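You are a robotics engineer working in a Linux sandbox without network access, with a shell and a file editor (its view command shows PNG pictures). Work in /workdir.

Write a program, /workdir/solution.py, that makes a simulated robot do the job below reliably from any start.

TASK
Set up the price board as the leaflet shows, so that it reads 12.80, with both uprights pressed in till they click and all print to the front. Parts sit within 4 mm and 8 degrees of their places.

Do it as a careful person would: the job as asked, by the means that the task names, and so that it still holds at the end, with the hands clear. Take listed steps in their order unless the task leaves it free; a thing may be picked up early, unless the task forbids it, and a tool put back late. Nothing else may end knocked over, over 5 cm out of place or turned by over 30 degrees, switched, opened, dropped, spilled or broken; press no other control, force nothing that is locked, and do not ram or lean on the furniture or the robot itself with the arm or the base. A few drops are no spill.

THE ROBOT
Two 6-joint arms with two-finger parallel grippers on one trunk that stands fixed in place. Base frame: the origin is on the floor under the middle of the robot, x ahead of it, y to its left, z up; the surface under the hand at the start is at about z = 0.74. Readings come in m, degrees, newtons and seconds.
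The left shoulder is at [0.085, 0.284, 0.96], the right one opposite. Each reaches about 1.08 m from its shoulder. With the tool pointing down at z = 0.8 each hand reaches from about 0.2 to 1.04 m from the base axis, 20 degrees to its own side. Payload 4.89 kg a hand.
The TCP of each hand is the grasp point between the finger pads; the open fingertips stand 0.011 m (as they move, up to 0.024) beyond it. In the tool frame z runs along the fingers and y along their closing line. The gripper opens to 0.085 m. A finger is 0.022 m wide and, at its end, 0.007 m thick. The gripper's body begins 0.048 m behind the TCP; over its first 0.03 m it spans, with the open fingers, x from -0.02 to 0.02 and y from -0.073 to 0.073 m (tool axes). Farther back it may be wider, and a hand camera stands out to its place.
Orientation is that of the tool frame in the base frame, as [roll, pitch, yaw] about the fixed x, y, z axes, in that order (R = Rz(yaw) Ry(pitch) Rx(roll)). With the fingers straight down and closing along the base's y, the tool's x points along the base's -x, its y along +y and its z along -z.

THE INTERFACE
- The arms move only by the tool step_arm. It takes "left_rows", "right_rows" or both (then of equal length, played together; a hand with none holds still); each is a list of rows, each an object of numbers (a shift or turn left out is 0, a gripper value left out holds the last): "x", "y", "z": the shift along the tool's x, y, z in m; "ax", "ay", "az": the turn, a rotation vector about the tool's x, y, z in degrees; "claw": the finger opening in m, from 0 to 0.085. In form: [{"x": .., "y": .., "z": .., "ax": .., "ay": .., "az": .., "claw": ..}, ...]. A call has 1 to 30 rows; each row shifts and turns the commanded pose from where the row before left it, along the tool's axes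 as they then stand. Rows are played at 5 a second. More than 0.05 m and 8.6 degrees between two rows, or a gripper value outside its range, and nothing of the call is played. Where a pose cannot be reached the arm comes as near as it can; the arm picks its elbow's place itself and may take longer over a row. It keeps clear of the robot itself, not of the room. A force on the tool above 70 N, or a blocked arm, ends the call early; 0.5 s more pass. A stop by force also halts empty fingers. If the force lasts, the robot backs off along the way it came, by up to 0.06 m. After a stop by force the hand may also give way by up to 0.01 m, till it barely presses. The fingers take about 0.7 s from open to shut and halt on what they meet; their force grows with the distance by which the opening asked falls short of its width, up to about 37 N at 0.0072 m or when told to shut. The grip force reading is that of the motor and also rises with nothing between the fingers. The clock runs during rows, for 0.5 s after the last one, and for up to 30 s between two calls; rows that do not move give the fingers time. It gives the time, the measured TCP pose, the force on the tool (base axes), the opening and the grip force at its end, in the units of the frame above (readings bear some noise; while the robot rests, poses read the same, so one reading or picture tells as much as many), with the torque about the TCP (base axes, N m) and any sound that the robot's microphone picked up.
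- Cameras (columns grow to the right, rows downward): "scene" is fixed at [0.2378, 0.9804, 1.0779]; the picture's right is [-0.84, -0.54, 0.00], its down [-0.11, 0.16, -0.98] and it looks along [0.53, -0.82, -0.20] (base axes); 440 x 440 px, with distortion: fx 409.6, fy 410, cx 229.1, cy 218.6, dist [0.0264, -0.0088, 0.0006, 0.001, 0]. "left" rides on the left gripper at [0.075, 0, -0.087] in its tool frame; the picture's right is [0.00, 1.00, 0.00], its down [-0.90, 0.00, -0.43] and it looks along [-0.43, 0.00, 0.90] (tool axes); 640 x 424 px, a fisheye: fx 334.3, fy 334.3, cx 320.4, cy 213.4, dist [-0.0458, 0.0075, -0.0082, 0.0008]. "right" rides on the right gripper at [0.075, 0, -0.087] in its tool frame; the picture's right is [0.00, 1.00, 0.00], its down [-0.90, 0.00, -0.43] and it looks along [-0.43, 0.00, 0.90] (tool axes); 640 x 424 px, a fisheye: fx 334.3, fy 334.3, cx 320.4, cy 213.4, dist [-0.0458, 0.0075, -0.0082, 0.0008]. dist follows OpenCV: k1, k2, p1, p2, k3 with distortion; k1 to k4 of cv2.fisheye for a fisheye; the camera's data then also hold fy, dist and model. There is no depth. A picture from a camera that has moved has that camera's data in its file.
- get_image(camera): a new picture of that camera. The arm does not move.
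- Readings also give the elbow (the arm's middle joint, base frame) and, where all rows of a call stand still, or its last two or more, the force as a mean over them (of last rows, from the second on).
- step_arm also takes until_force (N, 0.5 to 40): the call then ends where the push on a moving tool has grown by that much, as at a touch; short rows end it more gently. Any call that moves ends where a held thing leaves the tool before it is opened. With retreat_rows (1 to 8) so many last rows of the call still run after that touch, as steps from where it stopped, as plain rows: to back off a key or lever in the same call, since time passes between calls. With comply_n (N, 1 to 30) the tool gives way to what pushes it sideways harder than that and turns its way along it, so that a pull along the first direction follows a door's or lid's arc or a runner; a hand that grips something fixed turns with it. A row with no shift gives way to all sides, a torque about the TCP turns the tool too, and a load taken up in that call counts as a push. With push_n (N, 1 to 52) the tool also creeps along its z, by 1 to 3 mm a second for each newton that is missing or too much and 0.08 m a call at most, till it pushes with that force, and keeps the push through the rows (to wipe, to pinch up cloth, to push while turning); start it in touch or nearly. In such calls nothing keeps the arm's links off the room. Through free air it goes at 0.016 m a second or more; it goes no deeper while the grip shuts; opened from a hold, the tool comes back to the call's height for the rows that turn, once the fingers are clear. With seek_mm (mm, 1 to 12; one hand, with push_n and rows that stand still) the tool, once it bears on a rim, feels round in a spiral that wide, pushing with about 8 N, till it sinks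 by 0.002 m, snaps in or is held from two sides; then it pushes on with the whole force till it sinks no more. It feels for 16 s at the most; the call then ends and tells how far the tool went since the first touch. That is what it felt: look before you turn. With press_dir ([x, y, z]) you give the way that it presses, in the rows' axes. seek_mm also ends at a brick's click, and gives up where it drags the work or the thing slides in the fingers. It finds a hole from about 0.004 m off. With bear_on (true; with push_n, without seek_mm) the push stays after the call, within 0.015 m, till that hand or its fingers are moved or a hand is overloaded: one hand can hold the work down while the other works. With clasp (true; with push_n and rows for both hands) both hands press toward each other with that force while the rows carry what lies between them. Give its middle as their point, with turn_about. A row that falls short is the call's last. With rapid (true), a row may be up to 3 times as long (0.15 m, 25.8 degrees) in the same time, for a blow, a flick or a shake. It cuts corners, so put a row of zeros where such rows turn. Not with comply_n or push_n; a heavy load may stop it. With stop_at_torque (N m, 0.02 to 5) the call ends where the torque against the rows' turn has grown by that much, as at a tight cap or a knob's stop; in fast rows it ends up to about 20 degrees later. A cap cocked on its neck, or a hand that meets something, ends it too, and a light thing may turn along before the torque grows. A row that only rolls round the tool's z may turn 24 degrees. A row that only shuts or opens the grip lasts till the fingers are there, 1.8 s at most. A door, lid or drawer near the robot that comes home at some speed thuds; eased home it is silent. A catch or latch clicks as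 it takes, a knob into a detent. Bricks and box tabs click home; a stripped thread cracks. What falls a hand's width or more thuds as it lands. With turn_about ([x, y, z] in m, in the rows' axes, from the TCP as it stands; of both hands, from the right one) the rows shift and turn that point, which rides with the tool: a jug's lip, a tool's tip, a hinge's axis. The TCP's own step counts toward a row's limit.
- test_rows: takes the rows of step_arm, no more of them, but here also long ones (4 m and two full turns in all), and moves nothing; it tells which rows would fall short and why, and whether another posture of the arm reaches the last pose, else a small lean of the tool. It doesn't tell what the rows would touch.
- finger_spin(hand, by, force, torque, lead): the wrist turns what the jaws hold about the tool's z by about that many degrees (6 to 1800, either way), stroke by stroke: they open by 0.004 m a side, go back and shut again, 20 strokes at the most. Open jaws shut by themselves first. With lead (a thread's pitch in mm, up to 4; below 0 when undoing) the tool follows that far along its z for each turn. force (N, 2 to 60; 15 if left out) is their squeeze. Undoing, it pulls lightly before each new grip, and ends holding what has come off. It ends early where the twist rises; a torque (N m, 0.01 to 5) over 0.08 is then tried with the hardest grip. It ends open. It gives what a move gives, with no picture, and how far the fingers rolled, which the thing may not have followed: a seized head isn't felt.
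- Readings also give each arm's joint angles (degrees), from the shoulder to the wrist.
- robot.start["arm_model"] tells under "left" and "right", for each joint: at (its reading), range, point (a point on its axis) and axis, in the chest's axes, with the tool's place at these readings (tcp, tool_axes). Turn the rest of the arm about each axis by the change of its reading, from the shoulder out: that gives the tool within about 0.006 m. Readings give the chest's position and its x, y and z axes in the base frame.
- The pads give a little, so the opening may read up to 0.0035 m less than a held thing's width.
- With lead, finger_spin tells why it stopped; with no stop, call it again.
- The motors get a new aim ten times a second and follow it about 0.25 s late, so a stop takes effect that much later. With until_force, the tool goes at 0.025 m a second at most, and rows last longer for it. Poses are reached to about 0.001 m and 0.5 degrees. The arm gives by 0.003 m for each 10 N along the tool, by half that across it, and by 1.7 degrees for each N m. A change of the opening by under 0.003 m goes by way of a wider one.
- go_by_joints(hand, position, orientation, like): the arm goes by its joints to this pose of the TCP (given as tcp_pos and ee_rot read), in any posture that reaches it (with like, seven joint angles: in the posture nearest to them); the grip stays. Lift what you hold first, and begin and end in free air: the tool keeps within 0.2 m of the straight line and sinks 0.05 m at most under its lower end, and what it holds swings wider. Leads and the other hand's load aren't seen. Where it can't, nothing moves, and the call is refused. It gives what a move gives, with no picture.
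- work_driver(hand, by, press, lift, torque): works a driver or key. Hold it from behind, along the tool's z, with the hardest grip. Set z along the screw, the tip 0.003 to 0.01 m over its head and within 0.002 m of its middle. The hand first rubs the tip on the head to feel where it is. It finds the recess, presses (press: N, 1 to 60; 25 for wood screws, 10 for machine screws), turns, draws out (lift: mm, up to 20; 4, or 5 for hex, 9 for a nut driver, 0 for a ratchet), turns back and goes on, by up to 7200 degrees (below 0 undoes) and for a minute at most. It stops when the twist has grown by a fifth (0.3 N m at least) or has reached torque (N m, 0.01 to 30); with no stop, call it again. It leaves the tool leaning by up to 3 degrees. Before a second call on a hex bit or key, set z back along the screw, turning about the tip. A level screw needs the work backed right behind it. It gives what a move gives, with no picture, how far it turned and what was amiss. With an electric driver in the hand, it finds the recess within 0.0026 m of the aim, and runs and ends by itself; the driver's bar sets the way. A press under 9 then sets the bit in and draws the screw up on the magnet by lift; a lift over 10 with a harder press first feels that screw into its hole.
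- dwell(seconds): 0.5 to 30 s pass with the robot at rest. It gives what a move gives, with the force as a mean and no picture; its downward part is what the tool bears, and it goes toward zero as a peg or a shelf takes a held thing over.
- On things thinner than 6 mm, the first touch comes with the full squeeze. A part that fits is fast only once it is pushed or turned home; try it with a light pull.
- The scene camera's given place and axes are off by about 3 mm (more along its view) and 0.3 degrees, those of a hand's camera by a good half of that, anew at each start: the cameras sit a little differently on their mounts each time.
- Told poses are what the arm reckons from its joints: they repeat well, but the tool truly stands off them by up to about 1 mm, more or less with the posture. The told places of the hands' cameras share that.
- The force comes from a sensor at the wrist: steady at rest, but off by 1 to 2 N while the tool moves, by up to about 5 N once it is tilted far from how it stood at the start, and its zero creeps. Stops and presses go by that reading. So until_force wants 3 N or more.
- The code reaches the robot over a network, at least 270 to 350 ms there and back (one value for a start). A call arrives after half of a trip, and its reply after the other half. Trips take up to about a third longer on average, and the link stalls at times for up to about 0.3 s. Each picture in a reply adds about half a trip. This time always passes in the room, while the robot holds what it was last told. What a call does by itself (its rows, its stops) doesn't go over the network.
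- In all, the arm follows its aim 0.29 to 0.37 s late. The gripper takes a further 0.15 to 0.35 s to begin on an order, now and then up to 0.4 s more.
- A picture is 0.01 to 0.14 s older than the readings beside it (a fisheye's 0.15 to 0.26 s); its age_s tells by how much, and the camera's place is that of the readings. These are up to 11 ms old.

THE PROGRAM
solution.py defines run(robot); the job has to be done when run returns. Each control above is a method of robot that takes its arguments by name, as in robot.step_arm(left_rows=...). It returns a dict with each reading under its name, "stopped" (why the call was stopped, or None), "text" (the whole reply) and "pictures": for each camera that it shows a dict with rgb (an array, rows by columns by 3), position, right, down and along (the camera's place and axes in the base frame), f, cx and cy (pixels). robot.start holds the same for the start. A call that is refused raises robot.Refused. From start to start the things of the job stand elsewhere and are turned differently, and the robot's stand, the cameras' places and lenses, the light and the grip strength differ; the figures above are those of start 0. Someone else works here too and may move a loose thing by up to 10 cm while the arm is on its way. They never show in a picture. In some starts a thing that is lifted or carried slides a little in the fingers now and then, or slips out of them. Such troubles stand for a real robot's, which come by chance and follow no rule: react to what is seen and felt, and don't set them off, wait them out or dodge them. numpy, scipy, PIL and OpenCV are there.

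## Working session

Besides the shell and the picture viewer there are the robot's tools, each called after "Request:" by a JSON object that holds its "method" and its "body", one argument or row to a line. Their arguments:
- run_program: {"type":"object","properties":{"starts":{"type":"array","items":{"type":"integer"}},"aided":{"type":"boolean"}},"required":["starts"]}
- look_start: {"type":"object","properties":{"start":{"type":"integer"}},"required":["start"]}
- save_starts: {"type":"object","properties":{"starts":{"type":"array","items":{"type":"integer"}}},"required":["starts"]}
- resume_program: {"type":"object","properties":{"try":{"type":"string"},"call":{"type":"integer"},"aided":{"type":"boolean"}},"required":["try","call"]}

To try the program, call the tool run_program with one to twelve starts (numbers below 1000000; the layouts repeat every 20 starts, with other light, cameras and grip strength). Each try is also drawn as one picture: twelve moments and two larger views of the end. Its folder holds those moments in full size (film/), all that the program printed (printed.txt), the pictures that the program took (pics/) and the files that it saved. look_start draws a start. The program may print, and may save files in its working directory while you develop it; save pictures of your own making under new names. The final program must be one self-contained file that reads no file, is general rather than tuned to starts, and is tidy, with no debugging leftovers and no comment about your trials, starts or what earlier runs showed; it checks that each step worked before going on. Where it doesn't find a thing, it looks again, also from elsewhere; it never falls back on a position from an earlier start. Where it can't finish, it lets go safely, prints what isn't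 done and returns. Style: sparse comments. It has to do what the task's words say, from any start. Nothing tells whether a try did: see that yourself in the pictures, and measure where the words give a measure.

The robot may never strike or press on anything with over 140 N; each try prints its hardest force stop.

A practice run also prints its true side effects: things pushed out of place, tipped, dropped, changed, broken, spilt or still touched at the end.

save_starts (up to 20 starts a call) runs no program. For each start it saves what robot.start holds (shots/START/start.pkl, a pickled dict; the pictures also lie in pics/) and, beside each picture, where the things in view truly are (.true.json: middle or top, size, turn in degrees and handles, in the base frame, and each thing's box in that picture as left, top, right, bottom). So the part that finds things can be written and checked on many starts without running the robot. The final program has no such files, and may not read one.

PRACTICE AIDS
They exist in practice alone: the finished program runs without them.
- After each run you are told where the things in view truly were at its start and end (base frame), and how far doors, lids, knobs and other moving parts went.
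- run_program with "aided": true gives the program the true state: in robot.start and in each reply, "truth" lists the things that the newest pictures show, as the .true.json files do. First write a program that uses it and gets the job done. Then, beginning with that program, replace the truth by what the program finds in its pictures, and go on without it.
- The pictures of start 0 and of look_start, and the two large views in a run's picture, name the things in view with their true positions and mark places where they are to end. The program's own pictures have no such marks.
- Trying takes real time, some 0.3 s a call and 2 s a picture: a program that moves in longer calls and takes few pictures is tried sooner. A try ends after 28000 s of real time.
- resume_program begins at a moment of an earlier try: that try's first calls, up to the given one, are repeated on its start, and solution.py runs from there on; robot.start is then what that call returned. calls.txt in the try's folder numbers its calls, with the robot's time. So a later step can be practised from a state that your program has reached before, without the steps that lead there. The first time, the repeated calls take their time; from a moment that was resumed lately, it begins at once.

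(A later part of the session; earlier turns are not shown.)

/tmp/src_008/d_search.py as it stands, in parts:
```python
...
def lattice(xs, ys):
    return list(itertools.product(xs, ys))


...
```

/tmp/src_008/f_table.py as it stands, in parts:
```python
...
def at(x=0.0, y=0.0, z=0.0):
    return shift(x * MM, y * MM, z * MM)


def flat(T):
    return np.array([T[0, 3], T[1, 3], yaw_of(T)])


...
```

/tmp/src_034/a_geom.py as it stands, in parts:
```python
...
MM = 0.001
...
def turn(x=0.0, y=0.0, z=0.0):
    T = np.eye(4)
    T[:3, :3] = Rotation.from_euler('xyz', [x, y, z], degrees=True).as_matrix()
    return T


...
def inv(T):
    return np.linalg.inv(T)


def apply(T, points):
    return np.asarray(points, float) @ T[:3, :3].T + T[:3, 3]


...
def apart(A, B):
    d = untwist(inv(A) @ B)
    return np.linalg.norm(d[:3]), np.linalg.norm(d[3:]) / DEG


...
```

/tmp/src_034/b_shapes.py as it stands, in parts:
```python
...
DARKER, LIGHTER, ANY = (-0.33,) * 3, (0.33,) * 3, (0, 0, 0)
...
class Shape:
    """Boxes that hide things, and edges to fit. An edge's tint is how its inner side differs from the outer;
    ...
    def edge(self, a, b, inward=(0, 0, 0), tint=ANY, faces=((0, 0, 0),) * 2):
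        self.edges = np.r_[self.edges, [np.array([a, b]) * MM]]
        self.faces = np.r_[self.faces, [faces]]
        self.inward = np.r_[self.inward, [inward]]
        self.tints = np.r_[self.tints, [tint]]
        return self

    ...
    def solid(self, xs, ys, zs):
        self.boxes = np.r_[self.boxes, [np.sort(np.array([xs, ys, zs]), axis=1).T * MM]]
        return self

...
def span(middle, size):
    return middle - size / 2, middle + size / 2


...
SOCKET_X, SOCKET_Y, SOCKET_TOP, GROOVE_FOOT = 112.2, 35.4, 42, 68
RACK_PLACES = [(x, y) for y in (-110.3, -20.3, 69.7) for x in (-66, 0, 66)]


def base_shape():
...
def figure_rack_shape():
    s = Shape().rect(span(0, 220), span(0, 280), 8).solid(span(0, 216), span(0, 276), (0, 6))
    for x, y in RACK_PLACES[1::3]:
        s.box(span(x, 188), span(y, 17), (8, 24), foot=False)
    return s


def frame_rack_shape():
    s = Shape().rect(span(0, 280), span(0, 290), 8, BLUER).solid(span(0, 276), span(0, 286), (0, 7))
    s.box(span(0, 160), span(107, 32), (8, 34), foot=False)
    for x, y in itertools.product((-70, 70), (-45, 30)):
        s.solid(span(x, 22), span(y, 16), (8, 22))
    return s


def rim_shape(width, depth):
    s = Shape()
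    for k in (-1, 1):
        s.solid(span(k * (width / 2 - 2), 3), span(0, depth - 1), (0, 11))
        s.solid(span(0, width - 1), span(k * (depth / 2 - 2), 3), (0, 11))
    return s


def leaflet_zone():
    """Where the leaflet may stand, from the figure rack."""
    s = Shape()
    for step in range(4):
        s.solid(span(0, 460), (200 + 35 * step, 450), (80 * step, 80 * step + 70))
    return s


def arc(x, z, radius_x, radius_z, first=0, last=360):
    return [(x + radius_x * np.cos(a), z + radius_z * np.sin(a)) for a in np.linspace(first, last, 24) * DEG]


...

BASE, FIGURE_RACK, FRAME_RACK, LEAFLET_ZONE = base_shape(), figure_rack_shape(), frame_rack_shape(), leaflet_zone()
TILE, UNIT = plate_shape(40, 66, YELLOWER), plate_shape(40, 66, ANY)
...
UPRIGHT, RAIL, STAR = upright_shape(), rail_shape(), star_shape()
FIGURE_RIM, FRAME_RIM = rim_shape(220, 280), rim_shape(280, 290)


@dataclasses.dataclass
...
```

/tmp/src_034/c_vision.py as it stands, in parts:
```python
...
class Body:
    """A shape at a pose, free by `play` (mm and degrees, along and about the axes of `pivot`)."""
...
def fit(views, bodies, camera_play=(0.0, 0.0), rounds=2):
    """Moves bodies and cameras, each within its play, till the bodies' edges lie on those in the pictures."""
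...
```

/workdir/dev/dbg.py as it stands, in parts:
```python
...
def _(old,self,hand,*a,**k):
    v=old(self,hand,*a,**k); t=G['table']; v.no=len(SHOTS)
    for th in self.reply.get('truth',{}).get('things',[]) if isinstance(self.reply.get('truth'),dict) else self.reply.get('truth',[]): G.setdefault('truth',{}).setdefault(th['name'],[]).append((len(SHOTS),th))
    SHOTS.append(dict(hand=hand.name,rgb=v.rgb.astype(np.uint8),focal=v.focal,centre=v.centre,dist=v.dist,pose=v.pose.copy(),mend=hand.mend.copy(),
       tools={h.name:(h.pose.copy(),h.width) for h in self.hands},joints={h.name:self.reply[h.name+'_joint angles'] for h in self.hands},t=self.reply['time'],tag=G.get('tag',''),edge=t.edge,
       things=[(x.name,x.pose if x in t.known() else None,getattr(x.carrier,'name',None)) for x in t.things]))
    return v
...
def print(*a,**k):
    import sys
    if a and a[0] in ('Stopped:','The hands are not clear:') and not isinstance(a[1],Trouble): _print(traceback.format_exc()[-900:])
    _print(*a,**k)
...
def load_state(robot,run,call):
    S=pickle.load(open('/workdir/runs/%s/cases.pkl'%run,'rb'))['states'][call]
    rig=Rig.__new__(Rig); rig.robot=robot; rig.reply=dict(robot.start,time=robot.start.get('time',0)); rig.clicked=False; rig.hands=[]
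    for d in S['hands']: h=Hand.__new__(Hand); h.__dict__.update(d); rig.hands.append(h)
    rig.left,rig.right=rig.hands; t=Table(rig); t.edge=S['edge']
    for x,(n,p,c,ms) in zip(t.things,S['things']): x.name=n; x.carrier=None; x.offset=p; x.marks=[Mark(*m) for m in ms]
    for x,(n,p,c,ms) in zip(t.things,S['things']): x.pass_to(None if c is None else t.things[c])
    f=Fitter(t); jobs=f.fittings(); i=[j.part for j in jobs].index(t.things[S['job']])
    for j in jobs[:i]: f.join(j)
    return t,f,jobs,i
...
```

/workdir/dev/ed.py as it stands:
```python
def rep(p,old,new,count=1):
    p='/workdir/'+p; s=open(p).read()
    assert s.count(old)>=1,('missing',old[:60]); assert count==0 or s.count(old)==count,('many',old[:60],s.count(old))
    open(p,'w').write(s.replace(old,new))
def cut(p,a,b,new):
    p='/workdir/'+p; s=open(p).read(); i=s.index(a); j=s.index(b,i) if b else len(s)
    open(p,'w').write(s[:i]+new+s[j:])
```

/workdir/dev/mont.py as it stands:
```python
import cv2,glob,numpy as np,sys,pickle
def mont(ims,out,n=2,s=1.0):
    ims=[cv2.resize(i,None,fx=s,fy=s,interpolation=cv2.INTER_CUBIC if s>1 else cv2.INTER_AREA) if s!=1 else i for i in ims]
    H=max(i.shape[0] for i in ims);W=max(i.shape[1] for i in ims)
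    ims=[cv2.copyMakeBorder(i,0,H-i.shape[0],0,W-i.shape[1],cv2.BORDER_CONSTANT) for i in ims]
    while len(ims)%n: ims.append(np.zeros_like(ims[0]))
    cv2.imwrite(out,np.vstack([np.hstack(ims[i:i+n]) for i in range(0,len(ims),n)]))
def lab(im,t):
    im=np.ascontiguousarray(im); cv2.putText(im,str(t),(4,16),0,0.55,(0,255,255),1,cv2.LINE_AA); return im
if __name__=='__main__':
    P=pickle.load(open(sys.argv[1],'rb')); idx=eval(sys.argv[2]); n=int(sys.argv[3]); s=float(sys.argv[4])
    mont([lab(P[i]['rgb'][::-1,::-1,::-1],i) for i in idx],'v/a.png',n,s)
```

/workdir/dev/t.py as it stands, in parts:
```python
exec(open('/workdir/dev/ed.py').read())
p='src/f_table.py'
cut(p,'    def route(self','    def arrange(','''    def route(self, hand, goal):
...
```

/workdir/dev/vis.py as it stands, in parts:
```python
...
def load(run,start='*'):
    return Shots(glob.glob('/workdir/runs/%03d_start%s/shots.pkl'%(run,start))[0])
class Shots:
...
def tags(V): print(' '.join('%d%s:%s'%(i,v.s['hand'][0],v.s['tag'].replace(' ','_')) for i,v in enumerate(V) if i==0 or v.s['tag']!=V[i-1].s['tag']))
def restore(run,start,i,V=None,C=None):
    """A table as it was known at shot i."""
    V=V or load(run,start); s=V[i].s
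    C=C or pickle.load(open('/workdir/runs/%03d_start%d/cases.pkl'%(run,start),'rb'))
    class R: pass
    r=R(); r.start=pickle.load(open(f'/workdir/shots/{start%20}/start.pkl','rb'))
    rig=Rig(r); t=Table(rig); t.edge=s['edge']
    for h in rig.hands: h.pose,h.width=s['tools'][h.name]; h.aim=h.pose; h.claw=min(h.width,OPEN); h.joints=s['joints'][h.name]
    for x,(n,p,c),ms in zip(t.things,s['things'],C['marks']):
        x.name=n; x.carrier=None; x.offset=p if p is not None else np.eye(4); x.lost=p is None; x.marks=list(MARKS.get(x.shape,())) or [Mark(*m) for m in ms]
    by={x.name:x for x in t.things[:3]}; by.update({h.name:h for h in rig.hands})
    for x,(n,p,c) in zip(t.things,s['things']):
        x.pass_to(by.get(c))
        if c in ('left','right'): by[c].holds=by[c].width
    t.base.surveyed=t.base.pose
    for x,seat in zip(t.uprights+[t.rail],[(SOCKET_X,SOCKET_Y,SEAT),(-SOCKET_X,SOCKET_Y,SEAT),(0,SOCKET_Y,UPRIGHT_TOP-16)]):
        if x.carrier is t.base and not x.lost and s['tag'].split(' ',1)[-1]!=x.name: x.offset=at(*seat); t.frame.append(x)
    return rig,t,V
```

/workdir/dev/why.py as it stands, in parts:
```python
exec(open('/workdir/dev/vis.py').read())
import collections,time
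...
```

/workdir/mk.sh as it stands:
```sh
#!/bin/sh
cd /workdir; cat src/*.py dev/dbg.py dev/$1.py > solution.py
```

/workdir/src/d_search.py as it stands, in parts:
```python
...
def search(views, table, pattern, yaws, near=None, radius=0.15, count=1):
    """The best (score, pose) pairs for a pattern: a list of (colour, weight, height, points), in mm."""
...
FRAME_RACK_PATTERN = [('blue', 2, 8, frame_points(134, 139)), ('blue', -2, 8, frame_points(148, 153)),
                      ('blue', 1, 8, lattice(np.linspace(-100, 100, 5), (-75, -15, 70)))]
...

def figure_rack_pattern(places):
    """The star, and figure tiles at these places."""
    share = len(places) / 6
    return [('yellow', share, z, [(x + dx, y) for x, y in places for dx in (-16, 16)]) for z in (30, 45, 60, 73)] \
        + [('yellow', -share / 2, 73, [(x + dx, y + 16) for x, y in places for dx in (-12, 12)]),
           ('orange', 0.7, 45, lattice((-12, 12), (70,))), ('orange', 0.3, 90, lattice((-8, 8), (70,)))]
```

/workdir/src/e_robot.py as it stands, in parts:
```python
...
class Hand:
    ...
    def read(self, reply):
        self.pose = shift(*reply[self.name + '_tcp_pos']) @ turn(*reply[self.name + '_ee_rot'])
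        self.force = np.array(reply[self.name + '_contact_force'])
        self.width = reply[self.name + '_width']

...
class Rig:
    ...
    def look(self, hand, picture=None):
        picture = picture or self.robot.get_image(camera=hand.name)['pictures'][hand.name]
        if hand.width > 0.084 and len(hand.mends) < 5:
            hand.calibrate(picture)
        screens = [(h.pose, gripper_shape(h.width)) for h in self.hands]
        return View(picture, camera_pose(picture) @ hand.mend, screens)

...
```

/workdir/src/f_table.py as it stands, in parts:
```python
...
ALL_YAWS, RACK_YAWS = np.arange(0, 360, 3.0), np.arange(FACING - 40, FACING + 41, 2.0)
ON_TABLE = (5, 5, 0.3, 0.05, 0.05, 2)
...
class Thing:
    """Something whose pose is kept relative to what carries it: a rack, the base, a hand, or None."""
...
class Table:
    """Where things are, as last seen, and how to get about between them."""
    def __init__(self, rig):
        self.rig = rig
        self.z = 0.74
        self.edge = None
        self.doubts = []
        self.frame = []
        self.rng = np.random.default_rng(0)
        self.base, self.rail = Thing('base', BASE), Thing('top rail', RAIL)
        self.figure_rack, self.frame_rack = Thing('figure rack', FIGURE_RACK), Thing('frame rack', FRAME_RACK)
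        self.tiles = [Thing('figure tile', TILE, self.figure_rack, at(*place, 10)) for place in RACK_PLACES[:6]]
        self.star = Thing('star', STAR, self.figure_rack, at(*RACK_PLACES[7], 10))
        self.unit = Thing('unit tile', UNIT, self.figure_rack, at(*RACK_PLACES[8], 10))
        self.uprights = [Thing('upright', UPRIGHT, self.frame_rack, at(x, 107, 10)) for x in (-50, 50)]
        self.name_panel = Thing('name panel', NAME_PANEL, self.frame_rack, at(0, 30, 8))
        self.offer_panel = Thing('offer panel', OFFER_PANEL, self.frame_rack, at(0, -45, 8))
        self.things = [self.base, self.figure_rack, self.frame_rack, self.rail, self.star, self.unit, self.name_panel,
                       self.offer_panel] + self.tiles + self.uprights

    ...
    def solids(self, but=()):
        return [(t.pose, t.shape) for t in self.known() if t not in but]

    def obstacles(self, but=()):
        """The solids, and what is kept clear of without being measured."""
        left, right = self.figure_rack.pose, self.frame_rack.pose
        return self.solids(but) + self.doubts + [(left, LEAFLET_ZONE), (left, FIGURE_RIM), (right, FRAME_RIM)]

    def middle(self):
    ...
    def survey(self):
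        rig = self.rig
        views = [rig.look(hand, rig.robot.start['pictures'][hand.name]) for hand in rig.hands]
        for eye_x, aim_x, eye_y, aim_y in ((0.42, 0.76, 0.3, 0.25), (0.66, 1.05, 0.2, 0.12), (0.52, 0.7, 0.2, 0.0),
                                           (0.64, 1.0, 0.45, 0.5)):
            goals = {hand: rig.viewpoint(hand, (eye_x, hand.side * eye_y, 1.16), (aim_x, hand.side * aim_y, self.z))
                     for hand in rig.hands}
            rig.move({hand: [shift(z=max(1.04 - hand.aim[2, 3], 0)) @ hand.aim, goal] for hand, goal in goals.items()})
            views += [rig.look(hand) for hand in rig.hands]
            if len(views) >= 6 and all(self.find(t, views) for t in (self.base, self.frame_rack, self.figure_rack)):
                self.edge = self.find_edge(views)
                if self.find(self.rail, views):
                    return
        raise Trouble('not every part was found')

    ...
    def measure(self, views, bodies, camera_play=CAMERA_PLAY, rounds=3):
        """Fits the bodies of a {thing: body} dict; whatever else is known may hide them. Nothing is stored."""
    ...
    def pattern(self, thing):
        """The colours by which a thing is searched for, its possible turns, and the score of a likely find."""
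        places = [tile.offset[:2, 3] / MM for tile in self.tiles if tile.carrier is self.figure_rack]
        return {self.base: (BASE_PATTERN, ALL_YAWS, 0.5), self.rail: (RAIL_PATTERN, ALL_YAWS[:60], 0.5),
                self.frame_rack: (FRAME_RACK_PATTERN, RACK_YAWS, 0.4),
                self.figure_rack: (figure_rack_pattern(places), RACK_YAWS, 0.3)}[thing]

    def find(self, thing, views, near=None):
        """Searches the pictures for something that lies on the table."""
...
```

View /workdir/v/a.png

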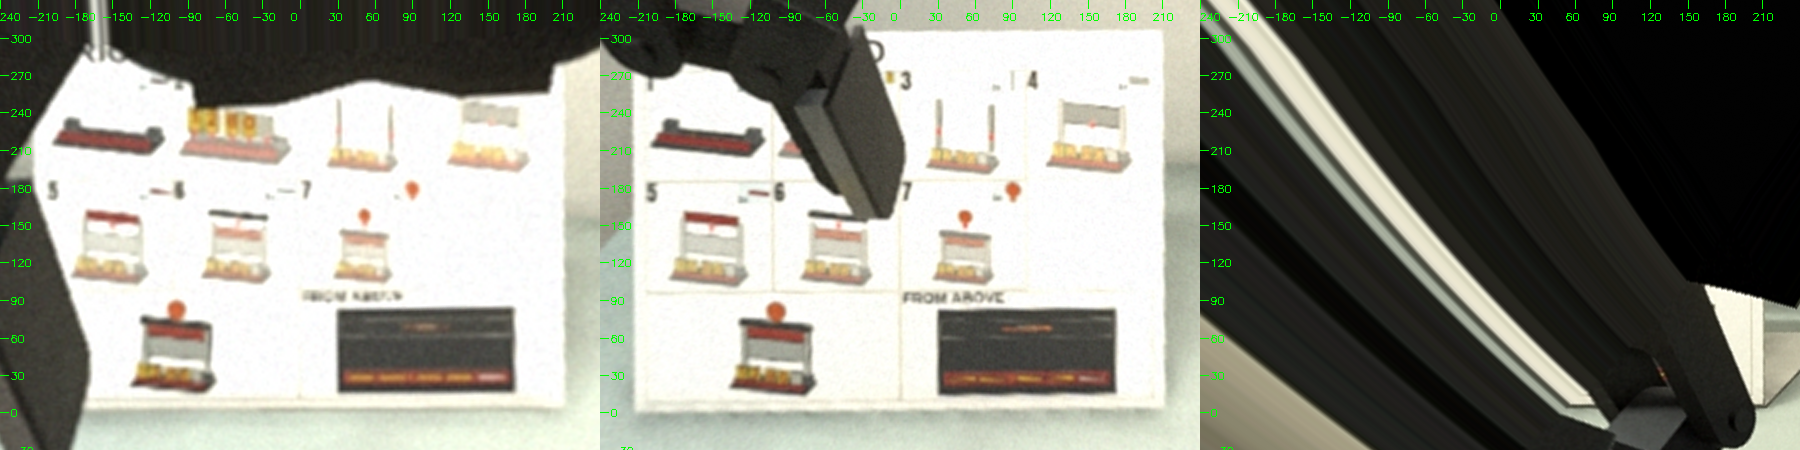

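```bash
cd /workdir && export OMP_NUM_THREADS=1 OPENBLAS_NUM_THREADS=1 && cp -r src /tmp/src_037 && cat dev/ed.py && python3 - <<'E'
exec(open('dev/ed.py').read())
cut('src/b_shapes.py','def leaflet_zone():','def arc(','''def on_leaflet(points):
    """Points on the leaflet's sloping face, from the middle of its foot."""
    return apply(LEAFLET_SLOPE, [(x, 0, z) for x, z in points])


def leaflet_shape():
    s = Shape()
    for xs, zs, tint in (((-210, 210), (3, 305), LIGHTER), ((31, 172), (16, 83), DARKER)):
        corners = on_leaflet(lattice(xs, zs))
        for i, j in ((0, 1), (1, 3), (3, 2), (2, 0)):
            inward = 2 * corners.mean(0) - corners[i] - corners[j]
            s.edge(corners[i], corners[j], inward / np.linalg.norm(inward), tint)
    return s


''')
rep('src/b_shapes.py',"RACK_PLACES = [(x, y) for y in (-110.3, -20.3, 69.7) for x in (-66, 0, 66)]\n","RACK_PLACES = [(x, y) for y in (-110.3, -20.3, 69.7) for x in (-66, 0, 66)]\nLEAFLET_SLOPE = turn(x=-30)\n")
rep('src/b_shapes.py',"BASE, FIGURE_RACK, FRAME_RACK, LEAFLET_ZONE = base_shape(), figure_rack_shape(), frame_rack_shape(), leaflet_zone()","BASE, FIGURE_RACK, FRAME_RACK, LEAFLET = base_shape(), figure_rack_shape(), frame_rack_shape(), leaflet_shape()")
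rep('src/b_shapes.py',"FIGURE_RIM, FRAME_RIM = rim_shape(220, 280), rim_shape(280, 290)\n","FIGURE_RIM, FRAME_RIM = rim_shape(220, 280), rim_shape(280, 290)\nLEAFLET_ZONE = Shape().solid(span(0, 432), (-8, 170), (0, 315))\n")
rep('src/d_search.py',"""

def figure_rack_pattern(""","""LEAFLET_PATTERN = [('dark', weight, z, [(x, y) for x in xs])
                   for weight, xs, height in ((1, (45, 80, 120, 160), 45), (1, (45, 80, 120, 160), 72),
                                              (-1, (-20, 15, 188), 55), (-0.5, (120, 160), 105),
                                              (-0.5, (45, 80, 120, 160), 2))
                   for _, y, z in on_leaflet([(0, height)])]


def figure_rack_pattern(""")
rep('src/f_table.py',"""        self.tiles = [Thing(""","""        self.leaflet = Thing('leaflet', LEAFLET)
        self.tiles = [Thing(""")
rep('src/f_table.py',"""        left, right = self.figure_rack.pose, self.frame_rack.pose
        return self.solids(but) + self.doubts + [(left, LEAFLET_ZONE), (left, FIGURE_RIM), (right, FRAME_RIM)]
""","""        rims = [(self.figure_rack.pose, FIGURE_RIM), (self.frame_rack.pose, FRAME_RIM)]
        leaflet = self.figure_rack.pose @ at(y=190) if self.leaflet.pose is None else self.leaflet.pose
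        return self.solids(but) + self.doubts + rims + [(leaflet @ LEAFLET_SLOPE, LEAFLET_ZONE)]
""")
rep('src/f_table.py',"""                self.frame_rack: (FRAME_RACK_PATTERN, RACK_YAWS, 0.4),
""","""                self.frame_rack: (FRAME_RACK_PATTERN, RACK_YAWS, 0.4), self.leaflet: (LEAFLET_PATTERN, RACK_YAWS, 0.5),
""")
E
cat > dev/lf.py <<'E'
exec(open('dev/vis.py').read())
import time
for d in sorted(glob.glob('runs/0[23]*_start*')):
    if not os.path.exists(d+'/shots.pkl') or not os.path.exists(d+'/cases.pkl'): continue
    run,start=int(d[5:8]),int(d.split('start')[1])
    if run<23 or run in (28,29,30,31): continue
    try:
        V=Shots(d+'/shots.pkl'); n=next(i for i in range(len(V)) if V.S[i]['edge'] is not None)
        if n>10 or n<6: print(d,'skip',n); continue
        rig,t,V=restore(run,start,n,V)
    except Exception as e: print(d,'err',e); continue
    views=V[:6]; t0=time.time()
    sc=search(views,t.z,LEAFLET_PATTERN,RACK_YAWS,None,count=2)
    M=[]; om=Table.measure
    def m(self,views,bodies,*a,**k):
        r=om(self,views,bodies,*a,**k); M.append([(round(b.match,2),b.seen) for b in bodies.values()]); return r
    Table.measure=m; ok=t.find(t.leaflet,views); Table.measure=om
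    print(d[5:],start%20,ok,['%.2f'%s for s,_ in sc],M,flat(t.leaflet.pose)*[1000,1000,1] if ok else flat(sc[0][1]),'rel',flat(inv(t.figure_rack.pose)@t.leaflet.pose)*[1000,1000,1] if ok else '',flush=True)
E
timeout 570 python3 dev/lf.py 2>&1 | sort -k2,2n | cut -c1-150
```

```text
def rep(p,old,new,count=1):
    p='/workdir/'+p; s=open(p).read()
    assert s.count(old)>=1,('missing',old[:60]); assert count==0 or s.count(old)==count,('many',old[:60],s.count(old))
    open(p,'w').write(s.replace(old,new))
def cut(p,a,b,new):
    p='/workdir/'+p; s=open(p).read(); i=s.index(a); j=s.index(b,i) if b else len(s)
    open(p,'w').write(s[:i]+new+s[j:])
033_start200 0 True ['1.00', '0.77'] [[(np.float64(0.9), 201)]] [902.16 389.56 -89.78] rel [-50.01 208.43   0.13]
runs/035_start203 skip 0
033_start201 1 True ['1.00', '0.85'] [[(np.float64(0.99), 157)]] [1018.69  219.79  -85.87] rel [ 33.05 271.48  11.88]
023_start122 2 True ['1.00', '0.80'] [[(np.float64(0.94), 131)]] [1045.87  368.84 -105.17] rel [  0.63 252.27 -18.55]
025_start122 2 True ['1.00', '0.80'] [[(np.float64(0.94), 131)]] [1046.15  368.84 -105.19] rel [  0.69 252.64 -18.56]
034_start202 2 True ['1.00', '0.83'] [[(np.float64(0.99), 119)]] [1042.44  366.87 -105.24] rel [  0.59 249.47 -18.49]
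036_start222 2 True ['1.00', '0.82'] [[(np.float64(0.93), 107)]] [1043.77  368.89 -105.21] rel [  0.83 250.74 -18.48]
034_start203 3 True ['1.00', '0.88'] [[(np.float64(0.99), 150)]] [1049.17  243.62  -86.01] rel [106.73 248.95  -0.69]
036_start223 3 True ['1.00', '0.88'] [[(np.float64(0.95), 137)]] [1049.91  246.81  -85.87] rel [106.68 249.86  -0.81]
024_start24 4 True ['1.00', '0.79'] [[(np.float64(0.95), 230)]] [894.92 371.98 -83.21] rel [-32.54 223.66   6.7 ]
026_start104 4 True ['1.00', '0.75'] [[(np.float64(0.94), 202)]] [894.88 371.83 -83.21] rel [-31.65 224.22   6.62]
034_start204 4 True ['1.00', '0.77'] [[(np.float64(0.96), 205)]] [895.98 371.75 -83.13] rel [-30.9  224.71   6.67]
027_start45 5 True ['1.00', '0.69'] [[(np.float64(0.94), 219)]] [874.67 304.54 -74.03] rel [ 10.82 235.08  20.39]
034_start205 5 True ['1.00', '0.73'] [[(np.float64(1.0), 239)]] [873.57 304.96 -73.8 ] rel [ 11.19 235.    20.25]
037_start205 5 True ['1.00', '0.72'] [[(np.float64(0.91), 212)]] [873.42 304.85 -73.77] rel [ 11.37 235.05  20.28]
023_start166 6 True ['1.00', '0.83'] [[(np.float64(1.0), 133)]] [1048.56  303.49  -91.88] rel [ 31.5  263.07 -11.63]
025_start166 6 True ['1.00', '0.87'] [[(np.float64(0.99), 134)]] [1048.56  303.65  -91.84] rel [ 31.45 263.03 -11.59]
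026_start166 6 True ['1.00', '0.82'] [[(np.float64(0.98), 128)]] [1048.71  303.61  -91.82] rel [ 31.62 263.19 -11.58]
034_start206 6 True ['1.00', '0.82'] [[(np.float64(0.95), 118)]] [1049.88  304.77  -91.65] rel [ 32.15 263.68 -11.57]
036_start226 6 True ['1.00', '0.83'] [[(np.float64(0.99), 123)]] [1047.43  301.24  -92.1 ] rel [ 31.64 261.98 -11.82]
036_start227 7 True ['1.00', '0.78'] [[(np.float64(0.91), 139)]] [979.96 248.3  -95.22] rel [ 41.79 219.59  -6.04]
037_start227 7 True ['1.00', '0.76'] [[(np.float64(0.9), 137)]] [979.74 248.04 -95.19] rel [ 41.93 219.29  -6.04]
024_start28 8 True ['1.00', '0.81'] [[(np.float64(0.96), 128)]] [1032.16  367.03  -84.77] rel [ -9.13 231.32  12.74]
026_start108 8 True ['1.00', '0.79'] [[(np.float64(0.96), 123)]] [1034.15  365.56  -84.87] rel [ -9.92 231.99  12.89]
027_start28 8 True ['1.00', '0.83'] [[(np.float64(0.99), 133)]] [1032.04  366.94  -84.78] rel [ -9.01 230.96  12.74]
036_start228 8 True ['1.00', '0.81'] [[(np.float64(0.89), 126)]] [1035.1   365.59  -84.96] rel [ -8.62 232.97  12.68]
037_start208 8 True ['1.00', '0.84'] [[(np.float64(0.93), 143)]] [1031.32  367.44  -84.84] rel [ -9.26 231.08  12.63]
023_start109 9 True ['1.00', '0.81'] [[(np.float64(0.97), 198)]] [912.13 327.53 -88.27] rel [  6.21 196.84   0.58]
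023_start149 9 True ['1.00', '0.75'] [[(np.float64(0.95), 217)]] [909.38 329.13 -88.17] rel [  5.54 195.73   0.59]
023_start29 9 True ['1.00', '0.75'] [[(np.float64(0.96), 203)]] [912.51 326.84 -88.49] rel [  6.43 197.06   0.37]
024_start29 9 True ['1.00', '0.76'] [[(np.float64(0.94), 199)]] [912.65 326.89 -88.48] rel [  6.62 197.16   0.33]
025_start109 9 True ['1.00', '0.80'] [[(np.float64(0.99), 199)]] [912.34 327.5  -88.3 ] rel [  6.25 197.02   0.54]
025_start149 9 True ['1.00', '0.74'] [[(np.float64(0.96), 218)]] [909.31 329.08 -88.13] rel [  5.55 195.69   0.62]
027_start29 9 True ['1.00', '0.74'] [[(np.float64(0.94), 198)]] [912.65 326.9  -88.47] rel [  6.35 197.21   0.39]
036_start229 9 True ['1.00', '0.76'] [[(np.float64(0.94), 204)]] [912.3  327.96 -88.29] rel [  6.2  197.18   0.63]
037_start209 9 True ['1.00', '0.81'] [[(np.float64(0.97), 218)]] [911.44 328.57 -88.43] rel [  4.58 197.28   0.34]
033_start210 10 True ['1.00', '0.81'] [[(np.float64(0.89), 118)]] [1023.78  328.41  -86.77] rel [ 98.76 277.91  -5.05]
023_start111 11 True ['1.00', '0.78'] [[(np.float64(0.99), 201)]] [926.71 277.98 -87.69] rel [  0.22 242.28   4.42]
023_start31 11 True ['1.00', '0.76'] [[(np.float64(0.99), 207)]] [927.53 279.42 -87.57] rel [ -0.18 243.14   4.36]
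024_start31 11 True ['1.00', '0.80'] [[(np.float64(0.99), 207)]] [927.62 279.46 -87.55] rel [ -0.33 243.31   4.43]
026_start131 11 True ['1.00', '0.80'] [[(np.float64(0.99), 214)]] [926.64 276.62 -87.83] rel [  0.04 242.28   4.44]
027_start31 11 True ['1.00', '0.80'] [[(np.float64(0.99), 207)]] [927.62 279.46 -87.55] rel [ -0.33 243.31   4.43]
036_start231 11 True ['1.00', '0.77'] [[(np.float64(0.99), 205)]] [927.37 278.36 -87.69] rel [ -0.66 242.57   4.43]
037_start211 11 True ['1.00', '0.77'] [[(np.float64(1.0), 202)]] [927.09 277.42 -87.87] rel [ -0.33 242.65   4.4 ]
023_start172 12 True ['1.00', '0.86'] [[(np.float64(0.98), 186)]] [919.23 190.41 -81.88] rel [ 87.75 280.6   11.35]
025_start172 12 True ['1.00', '0.88'] [[(np.float64(0.98), 188)]] [919.18 190.44 -81.87] rel [ 87.85 280.57  11.36]
027_start52 12 True ['1.00', '0.82'] [[(np.float64(0.97), 194)]] [920.03 189.83 -81.97] rel [ 87.   280.88  11.38]
036_start232 12 True ['1.00', '0.85'] [[(np.float64(1.0), 222)]] [919.38 191.9  -81.76] rel [ 87.04 280.76  11.41]
037_start212 12 True ['1.00', '0.83'] [[(np.float64(0.99), 190)]] [919.26 189.82 -81.91] rel [ 87.1  281.13  11.45]
026_start113 13 True ['1.00', '0.81'] [[(np.float64(0.88), 212)]] [880.27 179.22 -90.2 ] rel [ 24.12 179.67  -3.71]
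033_start213 13 True ['1.00', '0.81'] [[(np.float64(0.94), 216)]] [879.11 178.89 -90.15] rel [ 24.28 179.25  -3.62]
025_start114 14 True ['1.00', '0.75'] [[(np.float64(0.98), 213)]] [858.45 412.57 -82.62] rel [-19.57 212.24   5.99]
033_start214 14 True ['1.00', '0.73'] [[(np.float64(0.96), 232)]] [859.28 413.14 -82.53] rel [-19.4  212.7    5.94]
034_start214 14 True ['1.00', '0.75'] [[(np.float64(0.96), 230)]] [859.42 413.15 -82.54] rel [-19.3  212.69   5.93]
026_start115 15 True ['1.00', '0.82'] [[(np.float64(0.96), 122)]] [1035.04  290.18 -103.57] rel [-33.96 246.06 -14.64]
036_start235 15 True ['1.00', '0.81'] [[(np.float64(0.94), 118)]] [1034.73  290.88 -103.52] rel [-34.1  246.14 -14.65]
037_start215 15 True ['1.00', '0.80'] [[(np.float64(0.96), 119)]] [1034.35  293.95 -103.25] rel [-33.8  246.4  -14.59]
033_start216 16 True ['1.00', '0.81'] [[(np.float64(0.99), 176)]] [958.13 267.41 -87.53] rel [ 86.74 277.45   2.01]
032_start17 17 True ['1.00', '0.81'] [[(np.float64(0.94), 144)]] [1003.28  221.64  -88.9 ] rel [145.94 184.3   -2.96]
033_start217 17 True ['1.00', '0.89'] [[(np.float64(0.96), 149)]] [1002.49  221.35  -88.72] rel [145.6  184.07  -2.8 ]
025_start138 18 True ['1.00', '0.80'] [[(np.float64(0.94), 212)]] [924.29 179.34 -83.17] rel [ 73.64 209.38  -6.46]
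033_start218 18 True ['1.00', '0.83'] [[(np.float64(0.98), 214)]] [924.46 177.8  -83.08] rel [ 74.6  209.5   -6.52]
025_start139 19 True ['1.00', '0.79'] [[(np.float64(0.96), 196)]] [941.8  322.88 -85.12] rel [-17.6  206.33  -0.76]
026_start139 19 True ['1.00', '0.76'] [[(np.float64(0.94), 190)]] [941.83 322.86 -85.11] rel [-17.64 206.31  -0.75]
036_start239 19 True ['1.00', '0.82'] [[(np.float64(0.93), 187)]] [942.52 323.69 -84.97] rel [-18.1  206.94  -0.67]
037_start219 19 True ['1.00', '0.72'] [[(np.float64(0.99), 222)]] [941.75 322.15 -85.29] rel [-18.36 206.26  -0.85]
```

```bash
cd /workdir && export OMP_NUM_THREADS=1 OPENBLAS_NUM_THREADS=1 && cat > dev/lf2.py <<'E'
exec(open('dev/vis.py').read())
for d in sorted(glob.glob('runs/0[23]*_start*')):
    if not os.path.exists(d+'/shots.pkl') or not os.path.exists(d+'/cases.pkl'): continue
    run,start=int(d[5:8]),int(d.split('start')[1])
    if run<25 or run in (28,29,30,31,35): continue
    V=Shots(d+'/shots.pkl'); n=next(i for i in range(len(V)) if V.S[i]['edge'] is not None)
    rig,t,V=restore(run,start,n,V); t.find(t.leaflet,V[:6]); p=t.leaflet.pose
    refs=[i for i in range(1,len(V)-3) if V.S[i]['tag'].startswith('ref ') and V.S[i-1]['tag']!=V.S[i]['tag']]
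    out=[]
    for i in refs[:1]+refs[-1:]:
        rig,t,V=restore(run,start,i,V); t.leaflet.pose=p
        b=Body(LEAFLET,p,ON_TABLE); t.measure(V[i:i+4],{t.leaflet:b}); out.append('%.2f/%d %.0f'%(b.match,b.seen,apart(p,b.pose)[0]/MM))
    print(d[5:],start%20,out,flush=True)
E
timeout 570 python3 dev/lf2.py 2>&1 | sort -k2,2n | cut -c1-150 | paste - -
```

```text
033_start200 0 ['0.94/111 1', '0.94/103 0']	033_start201 1 ['1.00/97 0', '1.00/97 1']
025_start122 2 ['0.88/93 2', '0.93/92 2']	034_start202 2 ['0.85/87 0', '0.87/87 1']
036_start222 2 ['0.86/86 1', '0.86/83 1']	034_start203 3 ['0.98/107 2', '0.99/108 1']
036_start223 3 ['1.00/103 0', '1.00/93 0']	026_start104 4 ['0.98/119 1', '0.95/107 1']
034_start204 4 ['0.98/118 1', '0.97/110 1']	027_start45 5 ['0.96/134 1', '0.97/125 1']
034_start205 5 ['0.99/139 2', '0.99/138 2']	037_start205 5 ['0.88/119 1', '0.99/133 2']
025_start166 6 ['1.00/99 1', '1.00/98 1']	026_start166 6 ['1.00/101 1', '1.00/90 1']
034_start206 6 ['0.94/97 1', '0.94/96 0']	036_start226 6 ['0.93/95 3', '0.94/92 3']
036_start227 7 ['0.88/89 1', '0.87/78 1']	037_start227 7 ['0.85/86 1', '0.84/74 1']
026_start108 8 ['0.97/106 1', '0.93/94 2']	027_start28 8 ['0.96/97 1', '0.97/103 1']
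036_start228 8 ['0.88/93 2', '0.89/84 2']	037_start208 8 ['0.97/107 1', '0.98/106 1']
025_start109 9 ['0.97/114 0', '0.95/105 1']	025_start149 9 ['0.99/115 2', '0.99/109 2']
027_start29 9 ['0.99/113 2', '0.97/102 1']	036_start229 9 ['0.90/102 1', '0.87/92 1']
037_start209 9 []	033_start210 10 ['0.95/98 0', '0.96/90 0']
026_start131 11 ['0.96/103 1', '0.97/102 1']	027_start31 11 ['1.00/112 1', '1.00/105 0']
036_start231 11 ['0.95/104 2', '0.97/104 2']	037_start211 11 ['0.98/105 1', '1.00/97 1']
025_start172 12 ['0.99/120 2', '1.00/111 1']	027_start52 12 ['1.00/124 1', '1.00/104 1']
036_start232 12 ['0.98/120 2', '0.99/113 2']	037_start212 12 ['0.98/116 1', '0.97/107 1']
026_start113 13 ['0.98/126 1', '0.99/115 1']	033_start213 13 ['0.98/130 2', '0.98/116 2']
025_start114 14 ['0.98/138 1', '0.98/134 1']	033_start214 14 ['0.97/138 1', '0.97/138 2']
034_start214 14 ['0.97/139 2', '0.95/133 1']	026_start115 15 ['0.89/93 1', '0.88/86 0']
036_start235 15 ['0.88/91 1', '0.88/84 1']	037_start215 15 ['0.90/94 1', '0.90/90 1']
033_start216 16 ['0.98/97 2', '1.00/90 2']	032_start17 17 ['0.95/128 1', '1.00/110 2']
033_start217 17 ['1.00/135 1', '1.00/111 1']	025_start138 18 ['0.92/109 1', '0.95/106 1']
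033_start218 18 ['0.87/97 1', '0.92/97 1']	025_start139 19 ['0.96/113 2', '0.96/108 2']
026_start139 19 ['0.97/114 2', '0.96/107 2']	036_start239 19 ['0.91/106 1', '0.86/95 1']
037_start219 19 ['0.97/119 0', '0.94/117 0']	
```

```bash
cd /workdir && python3 - <<'E'
exec(open('dev/ed.py').read())
rep('src/f_table.py',"""        rims = [(self.figure_rack.pose, FIGURE_RIM), (self.frame_rack.pose, FRAME_RIM)]
        leaflet = self.figure_rack.pose @ at(y=190) if self.leaflet.pose is None else self.leaflet.pose
        return self.solids(but) + self.doubts + rims + [(leaflet @ LEAFLET_SLOPE, LEAFLET_ZONE)]
""","""        rims = [(self.figure_rack.pose, FIGURE_RIM), (self.frame_rack.pose, FRAME_RIM)]
        return self.solids(but) + self.doubts + rims + [(self.leaflet.pose @ LEAFLET_SLOPE, LEAFLET_ZONE)]
""")
rep('src/f_table.py',"""            if len(views) >= 6 and all(self.find(t, views) for t in (self.base, self.frame_rack, self.figure_rack)):
""","""            if len(views) >= 6 and all(self.find(thing, views) for thing in large):
""")
rep('src/f_table.py',"""        rig = self.rig
        views = [rig.look(hand, rig""","""        rig, large = self.rig, (self.base, self.frame_rack, self.figure_rack, self.leaflet)
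        views = [rig.look(hand, rig""")
rep('src/g_base.py',"""        return [(t.figure_rack.pose, (0.11, 0.14)), (t.frame_rack.pose, (0.14, 0.145))] \\
            + [(t.rail.pose, (0.128, 0.012))] * rail
""","""        return [(t.figure_rack.pose, (0.11, 0.14)), (t.frame_rack.pose, (0.14, 0.145)),
                (t.leaflet.pose @ at(y=96), (0.21, 0.096))] + [(t.rail.pose, (0.128, 0.012))] * rail
""")
rep('dev/vis.py',"    t.base.surveyed=t.base.pose\n","""    t.base.surveyed=t.base.pose
    if (run,start) not in LEAF:
        b=Body(LEAFLET,search(V[:6],t.z,LEAFLET_PATTERN,RACK_YAWS)[0][1],ON_TABLE,reach=10); fit(V[:6],[b],(0.7,0.15),3); LEAF[run,start]=b.pose
    t.leaflet.pose=LEAF[run,start]
""")
rep('dev/vis.py',"def restore(","LEAF={}\ndef restore(")
rep('dev/dbg.py',"edge=t.edge,\n      things=[(x.name,x.pose,t.things","edge=t.edge,leaflet=t.leaflet.pose,\n      things=[(x.name,x.pose,t.things")
rep('dev/dbg.py',"t=Table(rig); t.edge=S['edge']\n","t=Table(rig); t.edge=S['edge']; t.leaflet.pose=S.get('leaflet',t.leaflet.pose)\n")
E
cat lg.sh ev.sh; ./lg.sh 37 227 | tail -60 | cut -c1-220
```

```text
#!/bin/sh
# usage: lg.sh run start from to
grep -v '^ *$' /workdir/runs/$1_start$2/printed.txt | sed 's/stops so far: [0-9]*, the hardest at [0-9]* N *|* *//' | grep -v '!! \[\[' | awk -v a=${3:-0} -v b=${4:-99999} '($1+0>=a && $1+0<=b) || $1+0==0' | sed -E 's/ +/ /g; s/\[ /[/g; s/np.float64//g' | cut -c1-${5:-170}
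#!/bin/sh
# events only
for d in /workdir/runs/$1_start*; do s=${d##*start}; echo "== $s"; /workdir/lg.sh $1 $s | grep -v -E 'heard: snap|bring -5|close True|PART|^ ?[0-9]+ base| cpu | final |set up' | awk '!/ sight/ {print; next} /MOVED/ {s=$0; sub(/.*MOVED \[/,"",s); sub(/\].*/,"",s); n=split(s,a," "); for(i=1;i<=n;i++) if(a[i]>10||a[i]<-10){print;break}}' | head -${2:-30}; donegrep: /workdir/runs/37_start227/printed.txt: No such file or directory
```

```bash
cd /workdir && ./lg.sh 037 227 0 9999 230 | tail -42
```

```text
1580 LOCATE figure rack moved 4
1591 close True left w 2.7/3.0 c y d [0.0 0.0 -1.0] [0.0 0.0 75.1] world [-0.0 0.0 -1.0] off [-0.1 -1.5 0.7]
1599 !! heard: thud, thud [[728.0, 4.0, 1145.0, 6.8], [631.0, -31.0, 1052.0, 84.8]]
1599 DROP at [727.8 3.7 1145.2]
1600 TROUBLE a part slipped out of the left hand
1637 pin #240 st 0.60/44 region 0.85 0.84 [780.3 47.1 753.4]
1667 pin #243 st 0.00/0 region 0.00 -0.27 [727.2 -24.7 912.4]
1690 pin #246 st 0.32/23 region 0.79 0.56 [799.6 46.4 750.5]
1716 pin #249 st 0.00/0 region -0.07 0.00 [849.1 287.2 728.5]
1716 found [780.3 47.1 753.4] up [0.05, -0.99, -0.14] 52s
1716 recognise 1 [[0.05, 0.06, 0.12], []]
1736 CONFIRM star False 1 #252 0.43/13 moved 0
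1746 close True left w 69.6/69.0 feels c x d [0.1 1.0 -0.2] [1.4 -17.9 52.6] world [-0.3 -0.2 -0.9] off [0.2 -0.0 5.6]
1748 recognise 1 [[0.05, 0.06, 0.12], []]
1763 !! heard: thud | stopped in row 18 (left hand): the held thing left the tool [[469.0, 80.0, 1040.0, 38.0], [501.0, -442.0, 1098.0, 84.8]]
1765 !! heard: thud [[467.0, 80.0, 1091.0, 0.0], [500.0, -442.0, 1099.0, 84.8]]
1765 TROUBLE a part slipped out of the left hand
1804 pin #257 st 0.44/15 region 0.00 -0.24 [713.4 -20.7 940.3]
1830 pin #260 st 0.00/0 region 0.00 0.00 [1151.5 526.3 757.9]
1854 pin #263 st 0.00/0 region -0.04 -0.00 [823.4 308.9 725.7]
1854 TROUBLE the star fell and was not found again
1903 pin #270 st 0.50/9 region -0.00 -0.32 [719.1 -43.4 925.6]
1927 pin #273 st 0.00/0 region -0.00 0.00 [842.2 269.3 729.5]
1927 TROUBLE the star fell and was not found again
1978 pin #280 st 0.00/0 region 0.00 0.00 [1155.6 514.7 756.7]
1998 pin #283 st 0.00/0 region 0.00 0.00 [1166.8 560.9 769.8]
2018 pin #286 st 0.62/10 region 0.00 -0.12 [718. -18.5 933.7]
2040 pin #289 st 0.00/0 region -0.02 -0.03 [858.8 285.9 731.9]
2040 TROUBLE the star fell and was not found again
2089 pin #296 st 0.00/0 region -0.00 -0.32 [730.8 5. 908.9]
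2109 pin #299 st 0.00/0 region 0.00 0.00 [1109.5 -507.2 751.5]
2132 pin #302 st 0.00/0 region -0.00 -0.02 [813.4 266.5 735.9]
2132 TROUBLE the star fell and was not found again
2184 pin #309 st 0.00/0 region 0.00 0.00 [1082.7 555.7 768.7]
2210 pin #312 st 0.00/0 region 0.00 -0.19 [734. 4.5 919.3]
2234 pin #315 st 0.00/0 region -0.01 -0.01 [819. 285.9 731. ]
2234 TROUBLE the star fell and was not found again
2234 TROUBLE the star is not fitted: the star fell and was not found again
2234 FAILED star
2257 final un 0.64/3.0 ti 0.79/0.9 ti 0.67/0.3 ti 0.67/2.5 ti 0.82/0.7 na 0.96/1.3 of 1.00/2.1 st 0.00/274.4
Not in place: unit tile, star
2266 cpu 610
```

```bash
cd /workdir && ./lg.sh 037 219 0 9999 230 | awk '/PART name/{p=1} p' | head -50
```

```text
1753 PART name panel call 648
1784 close True right w 4.1/4.0 c y d [0.0 0.0 -1.0] [0.0 0.0 67.2] world [-0.0 -0.0 -1.0] off [0.3 -0.0 0.7]
1792 DROP at [738.2 -0.1 1090.7]
1794 !! heard: thud [[597.0, 26.0, 1035.0, 85.3], [738.0, 0.0, 1091.0, 0.0]]
1794 TROUBLE a part slipped out of the right hand
1836 pin #282 na 0.35/19 region -0.00 0.00 [1216.6 573.2 797.3]
1868 pin #284 na 0.33/56 region -1.67 -1.33 [734.6 -1.7 982.3]
1897 pin #287 na 0.00/0 region -0.01 -0.01 [811. -316.1 736.3]
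1897 TROUBLE the name panel fell and was not found again
1960 pin #294 na 0.21/15 region 0.00 0.00 [1178.1 -626.5 780.8]
1986 pin #296 na 0.12/25 region 0.00 0.00 [1142.3 -589.6 803.7]
2018 pin #299 na 0.29/49 region -1.71 -1.51 [756.2 -16.6 862.9]
2047 pin #302 na 0.00/0 region -0.01 0.00 [816.8 -325.4 736.5]
2047 TROUBLE the name panel fell and was not found again
2114 pin #309 na 0.31/70 region -1.66 -1.63 [744.7 -9.9 924.5]
2141 pin #312 na 0.62/74 region -0.01 -0.33 [820.7 -304.4 750.9]
2141 found [820.7 -304.4 750.9] up [0.0, -0.89, 0.46] 43s
2141 recognise 2 [[0.07, 0.03, 0.0], [], [0.04, 0.0, 0.0], []]
2141 NUDGE
2141 TROUBLE the name panel lies where it cannot be gripped
2207 pin #319 na 0.21/16 region -0.00 0.00 [1232.8 523.4 764.6]
2233 pin #321 na 0.64/30 region -0.00 -0.18 [816.8 -303.2 736.3]
2266 pin #324 na 0.36/48 region -1.80 -1.49 [737.3 -4.5 966.3]
2266 found [816.8 -303.2 736.3] up [-0.03, -0.99, 0.14] 58s
2266 recognise 4 [[], [], [], []]
2266 NUDGE
2266 TROUBLE the name panel lies where it cannot be gripped
2330 pin #331 na 0.24/44 region 0.00 -0.03 [1068.2 595.7 844.3]
2359 pin #334 na 1.00/6 region 0.00 -0.00 [810.6 -358.8 736.3]
2385 pin #337 na 0.49/53 region 0.00 0.00 [1208.7 -558.2 809.9]
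2417 pin #340 na 0.46/26 region -1.75 -1.25 [740.8 -3. 989.5]
2443 pin #343 na 0.61/42 region 0.00 -0.03 [813.3 -359.7 738.3]
2443 found [813.3 -359.7 738.3] up [0.04, -0.99, 0.15] 84s
2443 recognise 4 [[], [], [], []]
2443 NUDGE
2443 TROUBLE the name panel lies where it cannot be gripped
2443 TROUBLE the name panel is not fitted: the name panel lies where it cannot be gripped
2443 FAILED name panel
Stopped: the name panel is not fitted: the name panel lies where it cannot be gripped
Not in place: name panel, offer panel, top rail, star
2467 cpu 1000
```

```bash
cd /workdir && ./lg.sh 037 208 0 9999 230 | awk '/PART tile 8/{p=1} p' | head -48; ./lg.sh 037 208 0 9999 230 | tail -12
```

```text
 177 PART tile 8 call 92
 210 close True left w 4.1/4.0 c y d [0.0 0.0 -1.0] [0.0 0.0 59.2] world [-0.0 0.0 -1.0] off [0.2 -0.3 -0.2]
 218 !! heard: thud [[706.0, 258.0, 972.0, 8.1], [624.0, 52.0, 864.0, 85.3]]
 218 DROP at [705.5 258.3 971.8]
 219 TROUBLE a part slipped out of the left hand
 259 pin #47 ti 0.84/76 region 2.81 2.81 [736.6 334.6 749.6]
 259 found [736.6 334.6 749.6] up [-0.0, -1.0, -0.01] 20s
 259 recognise 0 [[0.61, 0.49, 0.51], [], [0.83, 0.81, 0.87], []]
 292 stop stopped in row 16 (left hand): the force on the tool changed [-0.6 -0.7 1.6 -0.0 -0.1 -0.0] ['[-1.0 -0.4 2.4]', '[-1.3 0.8 0.1]']
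 292 close False left w 85.3/66.0 feels c z d [0.0 1.0 0.0] [-12.0 -16.0 33.0] world [0.0 0.0 -1.0] off 
 331 pin #55 ti 0.84/75 region 2.75 2.75 [742.7 354.3 749.3]
 331 found [742.7 354.3 749.3] up [-0.01, 1.0, 0.01] 18s
 331 recognise 0 [[], [0.59, 0.5, 0.52], [], [0.82, 0.81, 0.86]]
 358 close True left w 65.9/66.0 feels c z d [0.0 1.0 0.0] [-12.0 -16.0 33.0] world [0.0 0.0 -1.0] off [0.8 0.7 -0.7]
 373 meet 16 0 [(array([773. , 138.2, 900.1]), array([0.1, -0.7, -0.7])), (array([748.1, 57.4, 958.6]), array([0.1, 0.7, -0.7]))] 0s
 373 held #59 ti 0.92/79 L0.78 [0.3 0.1 0.4 -0.2 -0.3 0.6]
 382 close True right w 4.1/4.0 c y d [-0.7 0.0 -0.7] [20.3 0.0 52.2] world [0.1 0.7 -0.7] off [0.6 0.9 0.4]
 396 sight #61 ba 0.81/247 ti 0.79/44 L0.72 at [-0.6 0.1 64.1 0.2 0.1 0.2]
 401 sight #63 ba 0.84/243 ti 0.74/28 L0.73 at [-0.5 0.4 30.1 0.1 0.2 -0.2]
 407 bring 7 True [-0.9 0.4 22.1 0.3 0.2 0.0]
 407 sight #65 ba 0.83/233 ti 0.82/27 L0.75 at [-0.9 0.5 21.8 0.6 0.0 -0.1]
 417 sight #67 ba 0.78/218 ti 0.80/44 L0.76 at [-2.0 -0.2 64.5 -0.0 0.3 -0.3]
 422 sight #69 ba 0.78/221 ti 0.77/33 L0.75 at [-0.7 0.3 29.1 -0.2 0.3 0.1]
 428 bring 7 True [-0.6 0.4 21.8 0.1 -0.3 0.1]
 428 sight #71 ba 0.75/196 ti 0.72/31 L0.76 at [-0.6 1.4 21.3 0.1 -0.0 0.1]
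 433 recognise 4 [[], [], [], []]
 447 meet 176 119 [(array([836.4, 173.3, 973.8]), array([0.3, -0.5, -0.8])), (array([862.9, 104.5, 908.3]), array([0.3, 0.6, -0.8]))] 0s
 447 held #73 ti 0.92/49 L0.70 [-1.4 -1.0 1.9 -0.4 -0.5 0.0]
 447 recognise 0 [[0.7], [], [0.4], []]
 460 sight #75 ba 0.80/238 ti 0.73/41 L0.73 at [-0.1 -0.0 65.0 0.3 1.2 0.1]
 465 sight #77 ba 0.82/232 ti 0.70/28 L0.74 at [-0.2 0.8 28.6 0.0 -0.3 -0.5]
 471 bring 7 True [-0.8 0.3 21.3 0.4 -0.2 0.1]
 471 sight #79 ba 0.81/224 ti 0.62/28 L0.74 at [-0.6 -0.0 21.4 0.4 -0.1 0.1]
 481 sight #81 ba 0.81/246 ti 0.82/46 L0.72 at [-0.9 -0.2 65.1 0.4 0.3 -0.2]
 486 sight #83 ba 0.80/245 ti 0.71/27 L0.72 at [-0.1 0.2 29.4 0.3 -0.1 0.4]
 492 bring 7 True [-1.4 0.7 22.1 0.2 0.4 0.0]
 492 sight #85 ba 0.82/216 ti 0.70/26 L0.74 at [-0.8 1.5 21.4 0.1 0.5 -0.1]
 502 sight #87 ba 0.80/225 ti 0.84/46 L0.77 at [-1.7 -0.8 65.1 0.1 0.4 -0.3]
 507 sight #89 ba 0.77/208 ti 0.73/32 L0.74 MOVED [0.1 2.1 -1.1 0.2 -0.1 -0.1] at [-0.3 3.4 28.5 0.3 0.4 0.1]
 511 sight #91 ba 0.76/215 ti 0.89/31 L0.75 at [0.3 -2.7 30.0 -0.4 -0.4 -0.0]
 516 sight #93 ba 0.81/219 ti 0.84/32 L0.75 at [0.5 0.1 30.0 0.1 -0.0 -0.2]
 522 bring 7 True [-1.0 0.4 21.9 0.0 0.4 -0.2]
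 522 sight #95 ba 0.74/195 ti 0.91/32 L0.75 at [-0.9 0.9 21.7 0.2 0.3 -0.3]
 526 recognise 4 [[], [], [], []]
 538 meet 176 101 [(array([683.6, 125.9, 989.6]), array([0.7, -0.3, -0.6])), (array([765. , 90.5, 951.5]), array([-0. , 0.3, -0.9]))] 0s
 538 held #97 ti 0.88/58 L0.73 [-0.9 -0.1 1.5 0.4 -0.2 -0.2]
 538 recognise 0 [[0.73], [], [0.37], []]
 548 sight #99 ba 0.82/246 ti 0.67/41 L0.71 at [0.4 -0.3 64.5 0.4 0.6 -0.0]
1283 TROUBLE no clear way for the right hand
1283 TROUBLE no clear way for the right hand
1283 TROUBLE no clear way for the right hand
1283 TROUBLE no clear way for the right hand
1283 TROUBLE no clear way for the right hand
1283 TROUBLE no clear way for the right hand
1283 TROUBLE no clear way for the right hand
1283 TROUBLE no clear way for the right hand
1307 TROUBLE no clear way for the right hand
The hands are not clear: no clear way for the right hand
Not in place: tile 8, tile 2, tile 1, upright, upright, name panel, offer panel, top rail, star
1307 cpu 270
```

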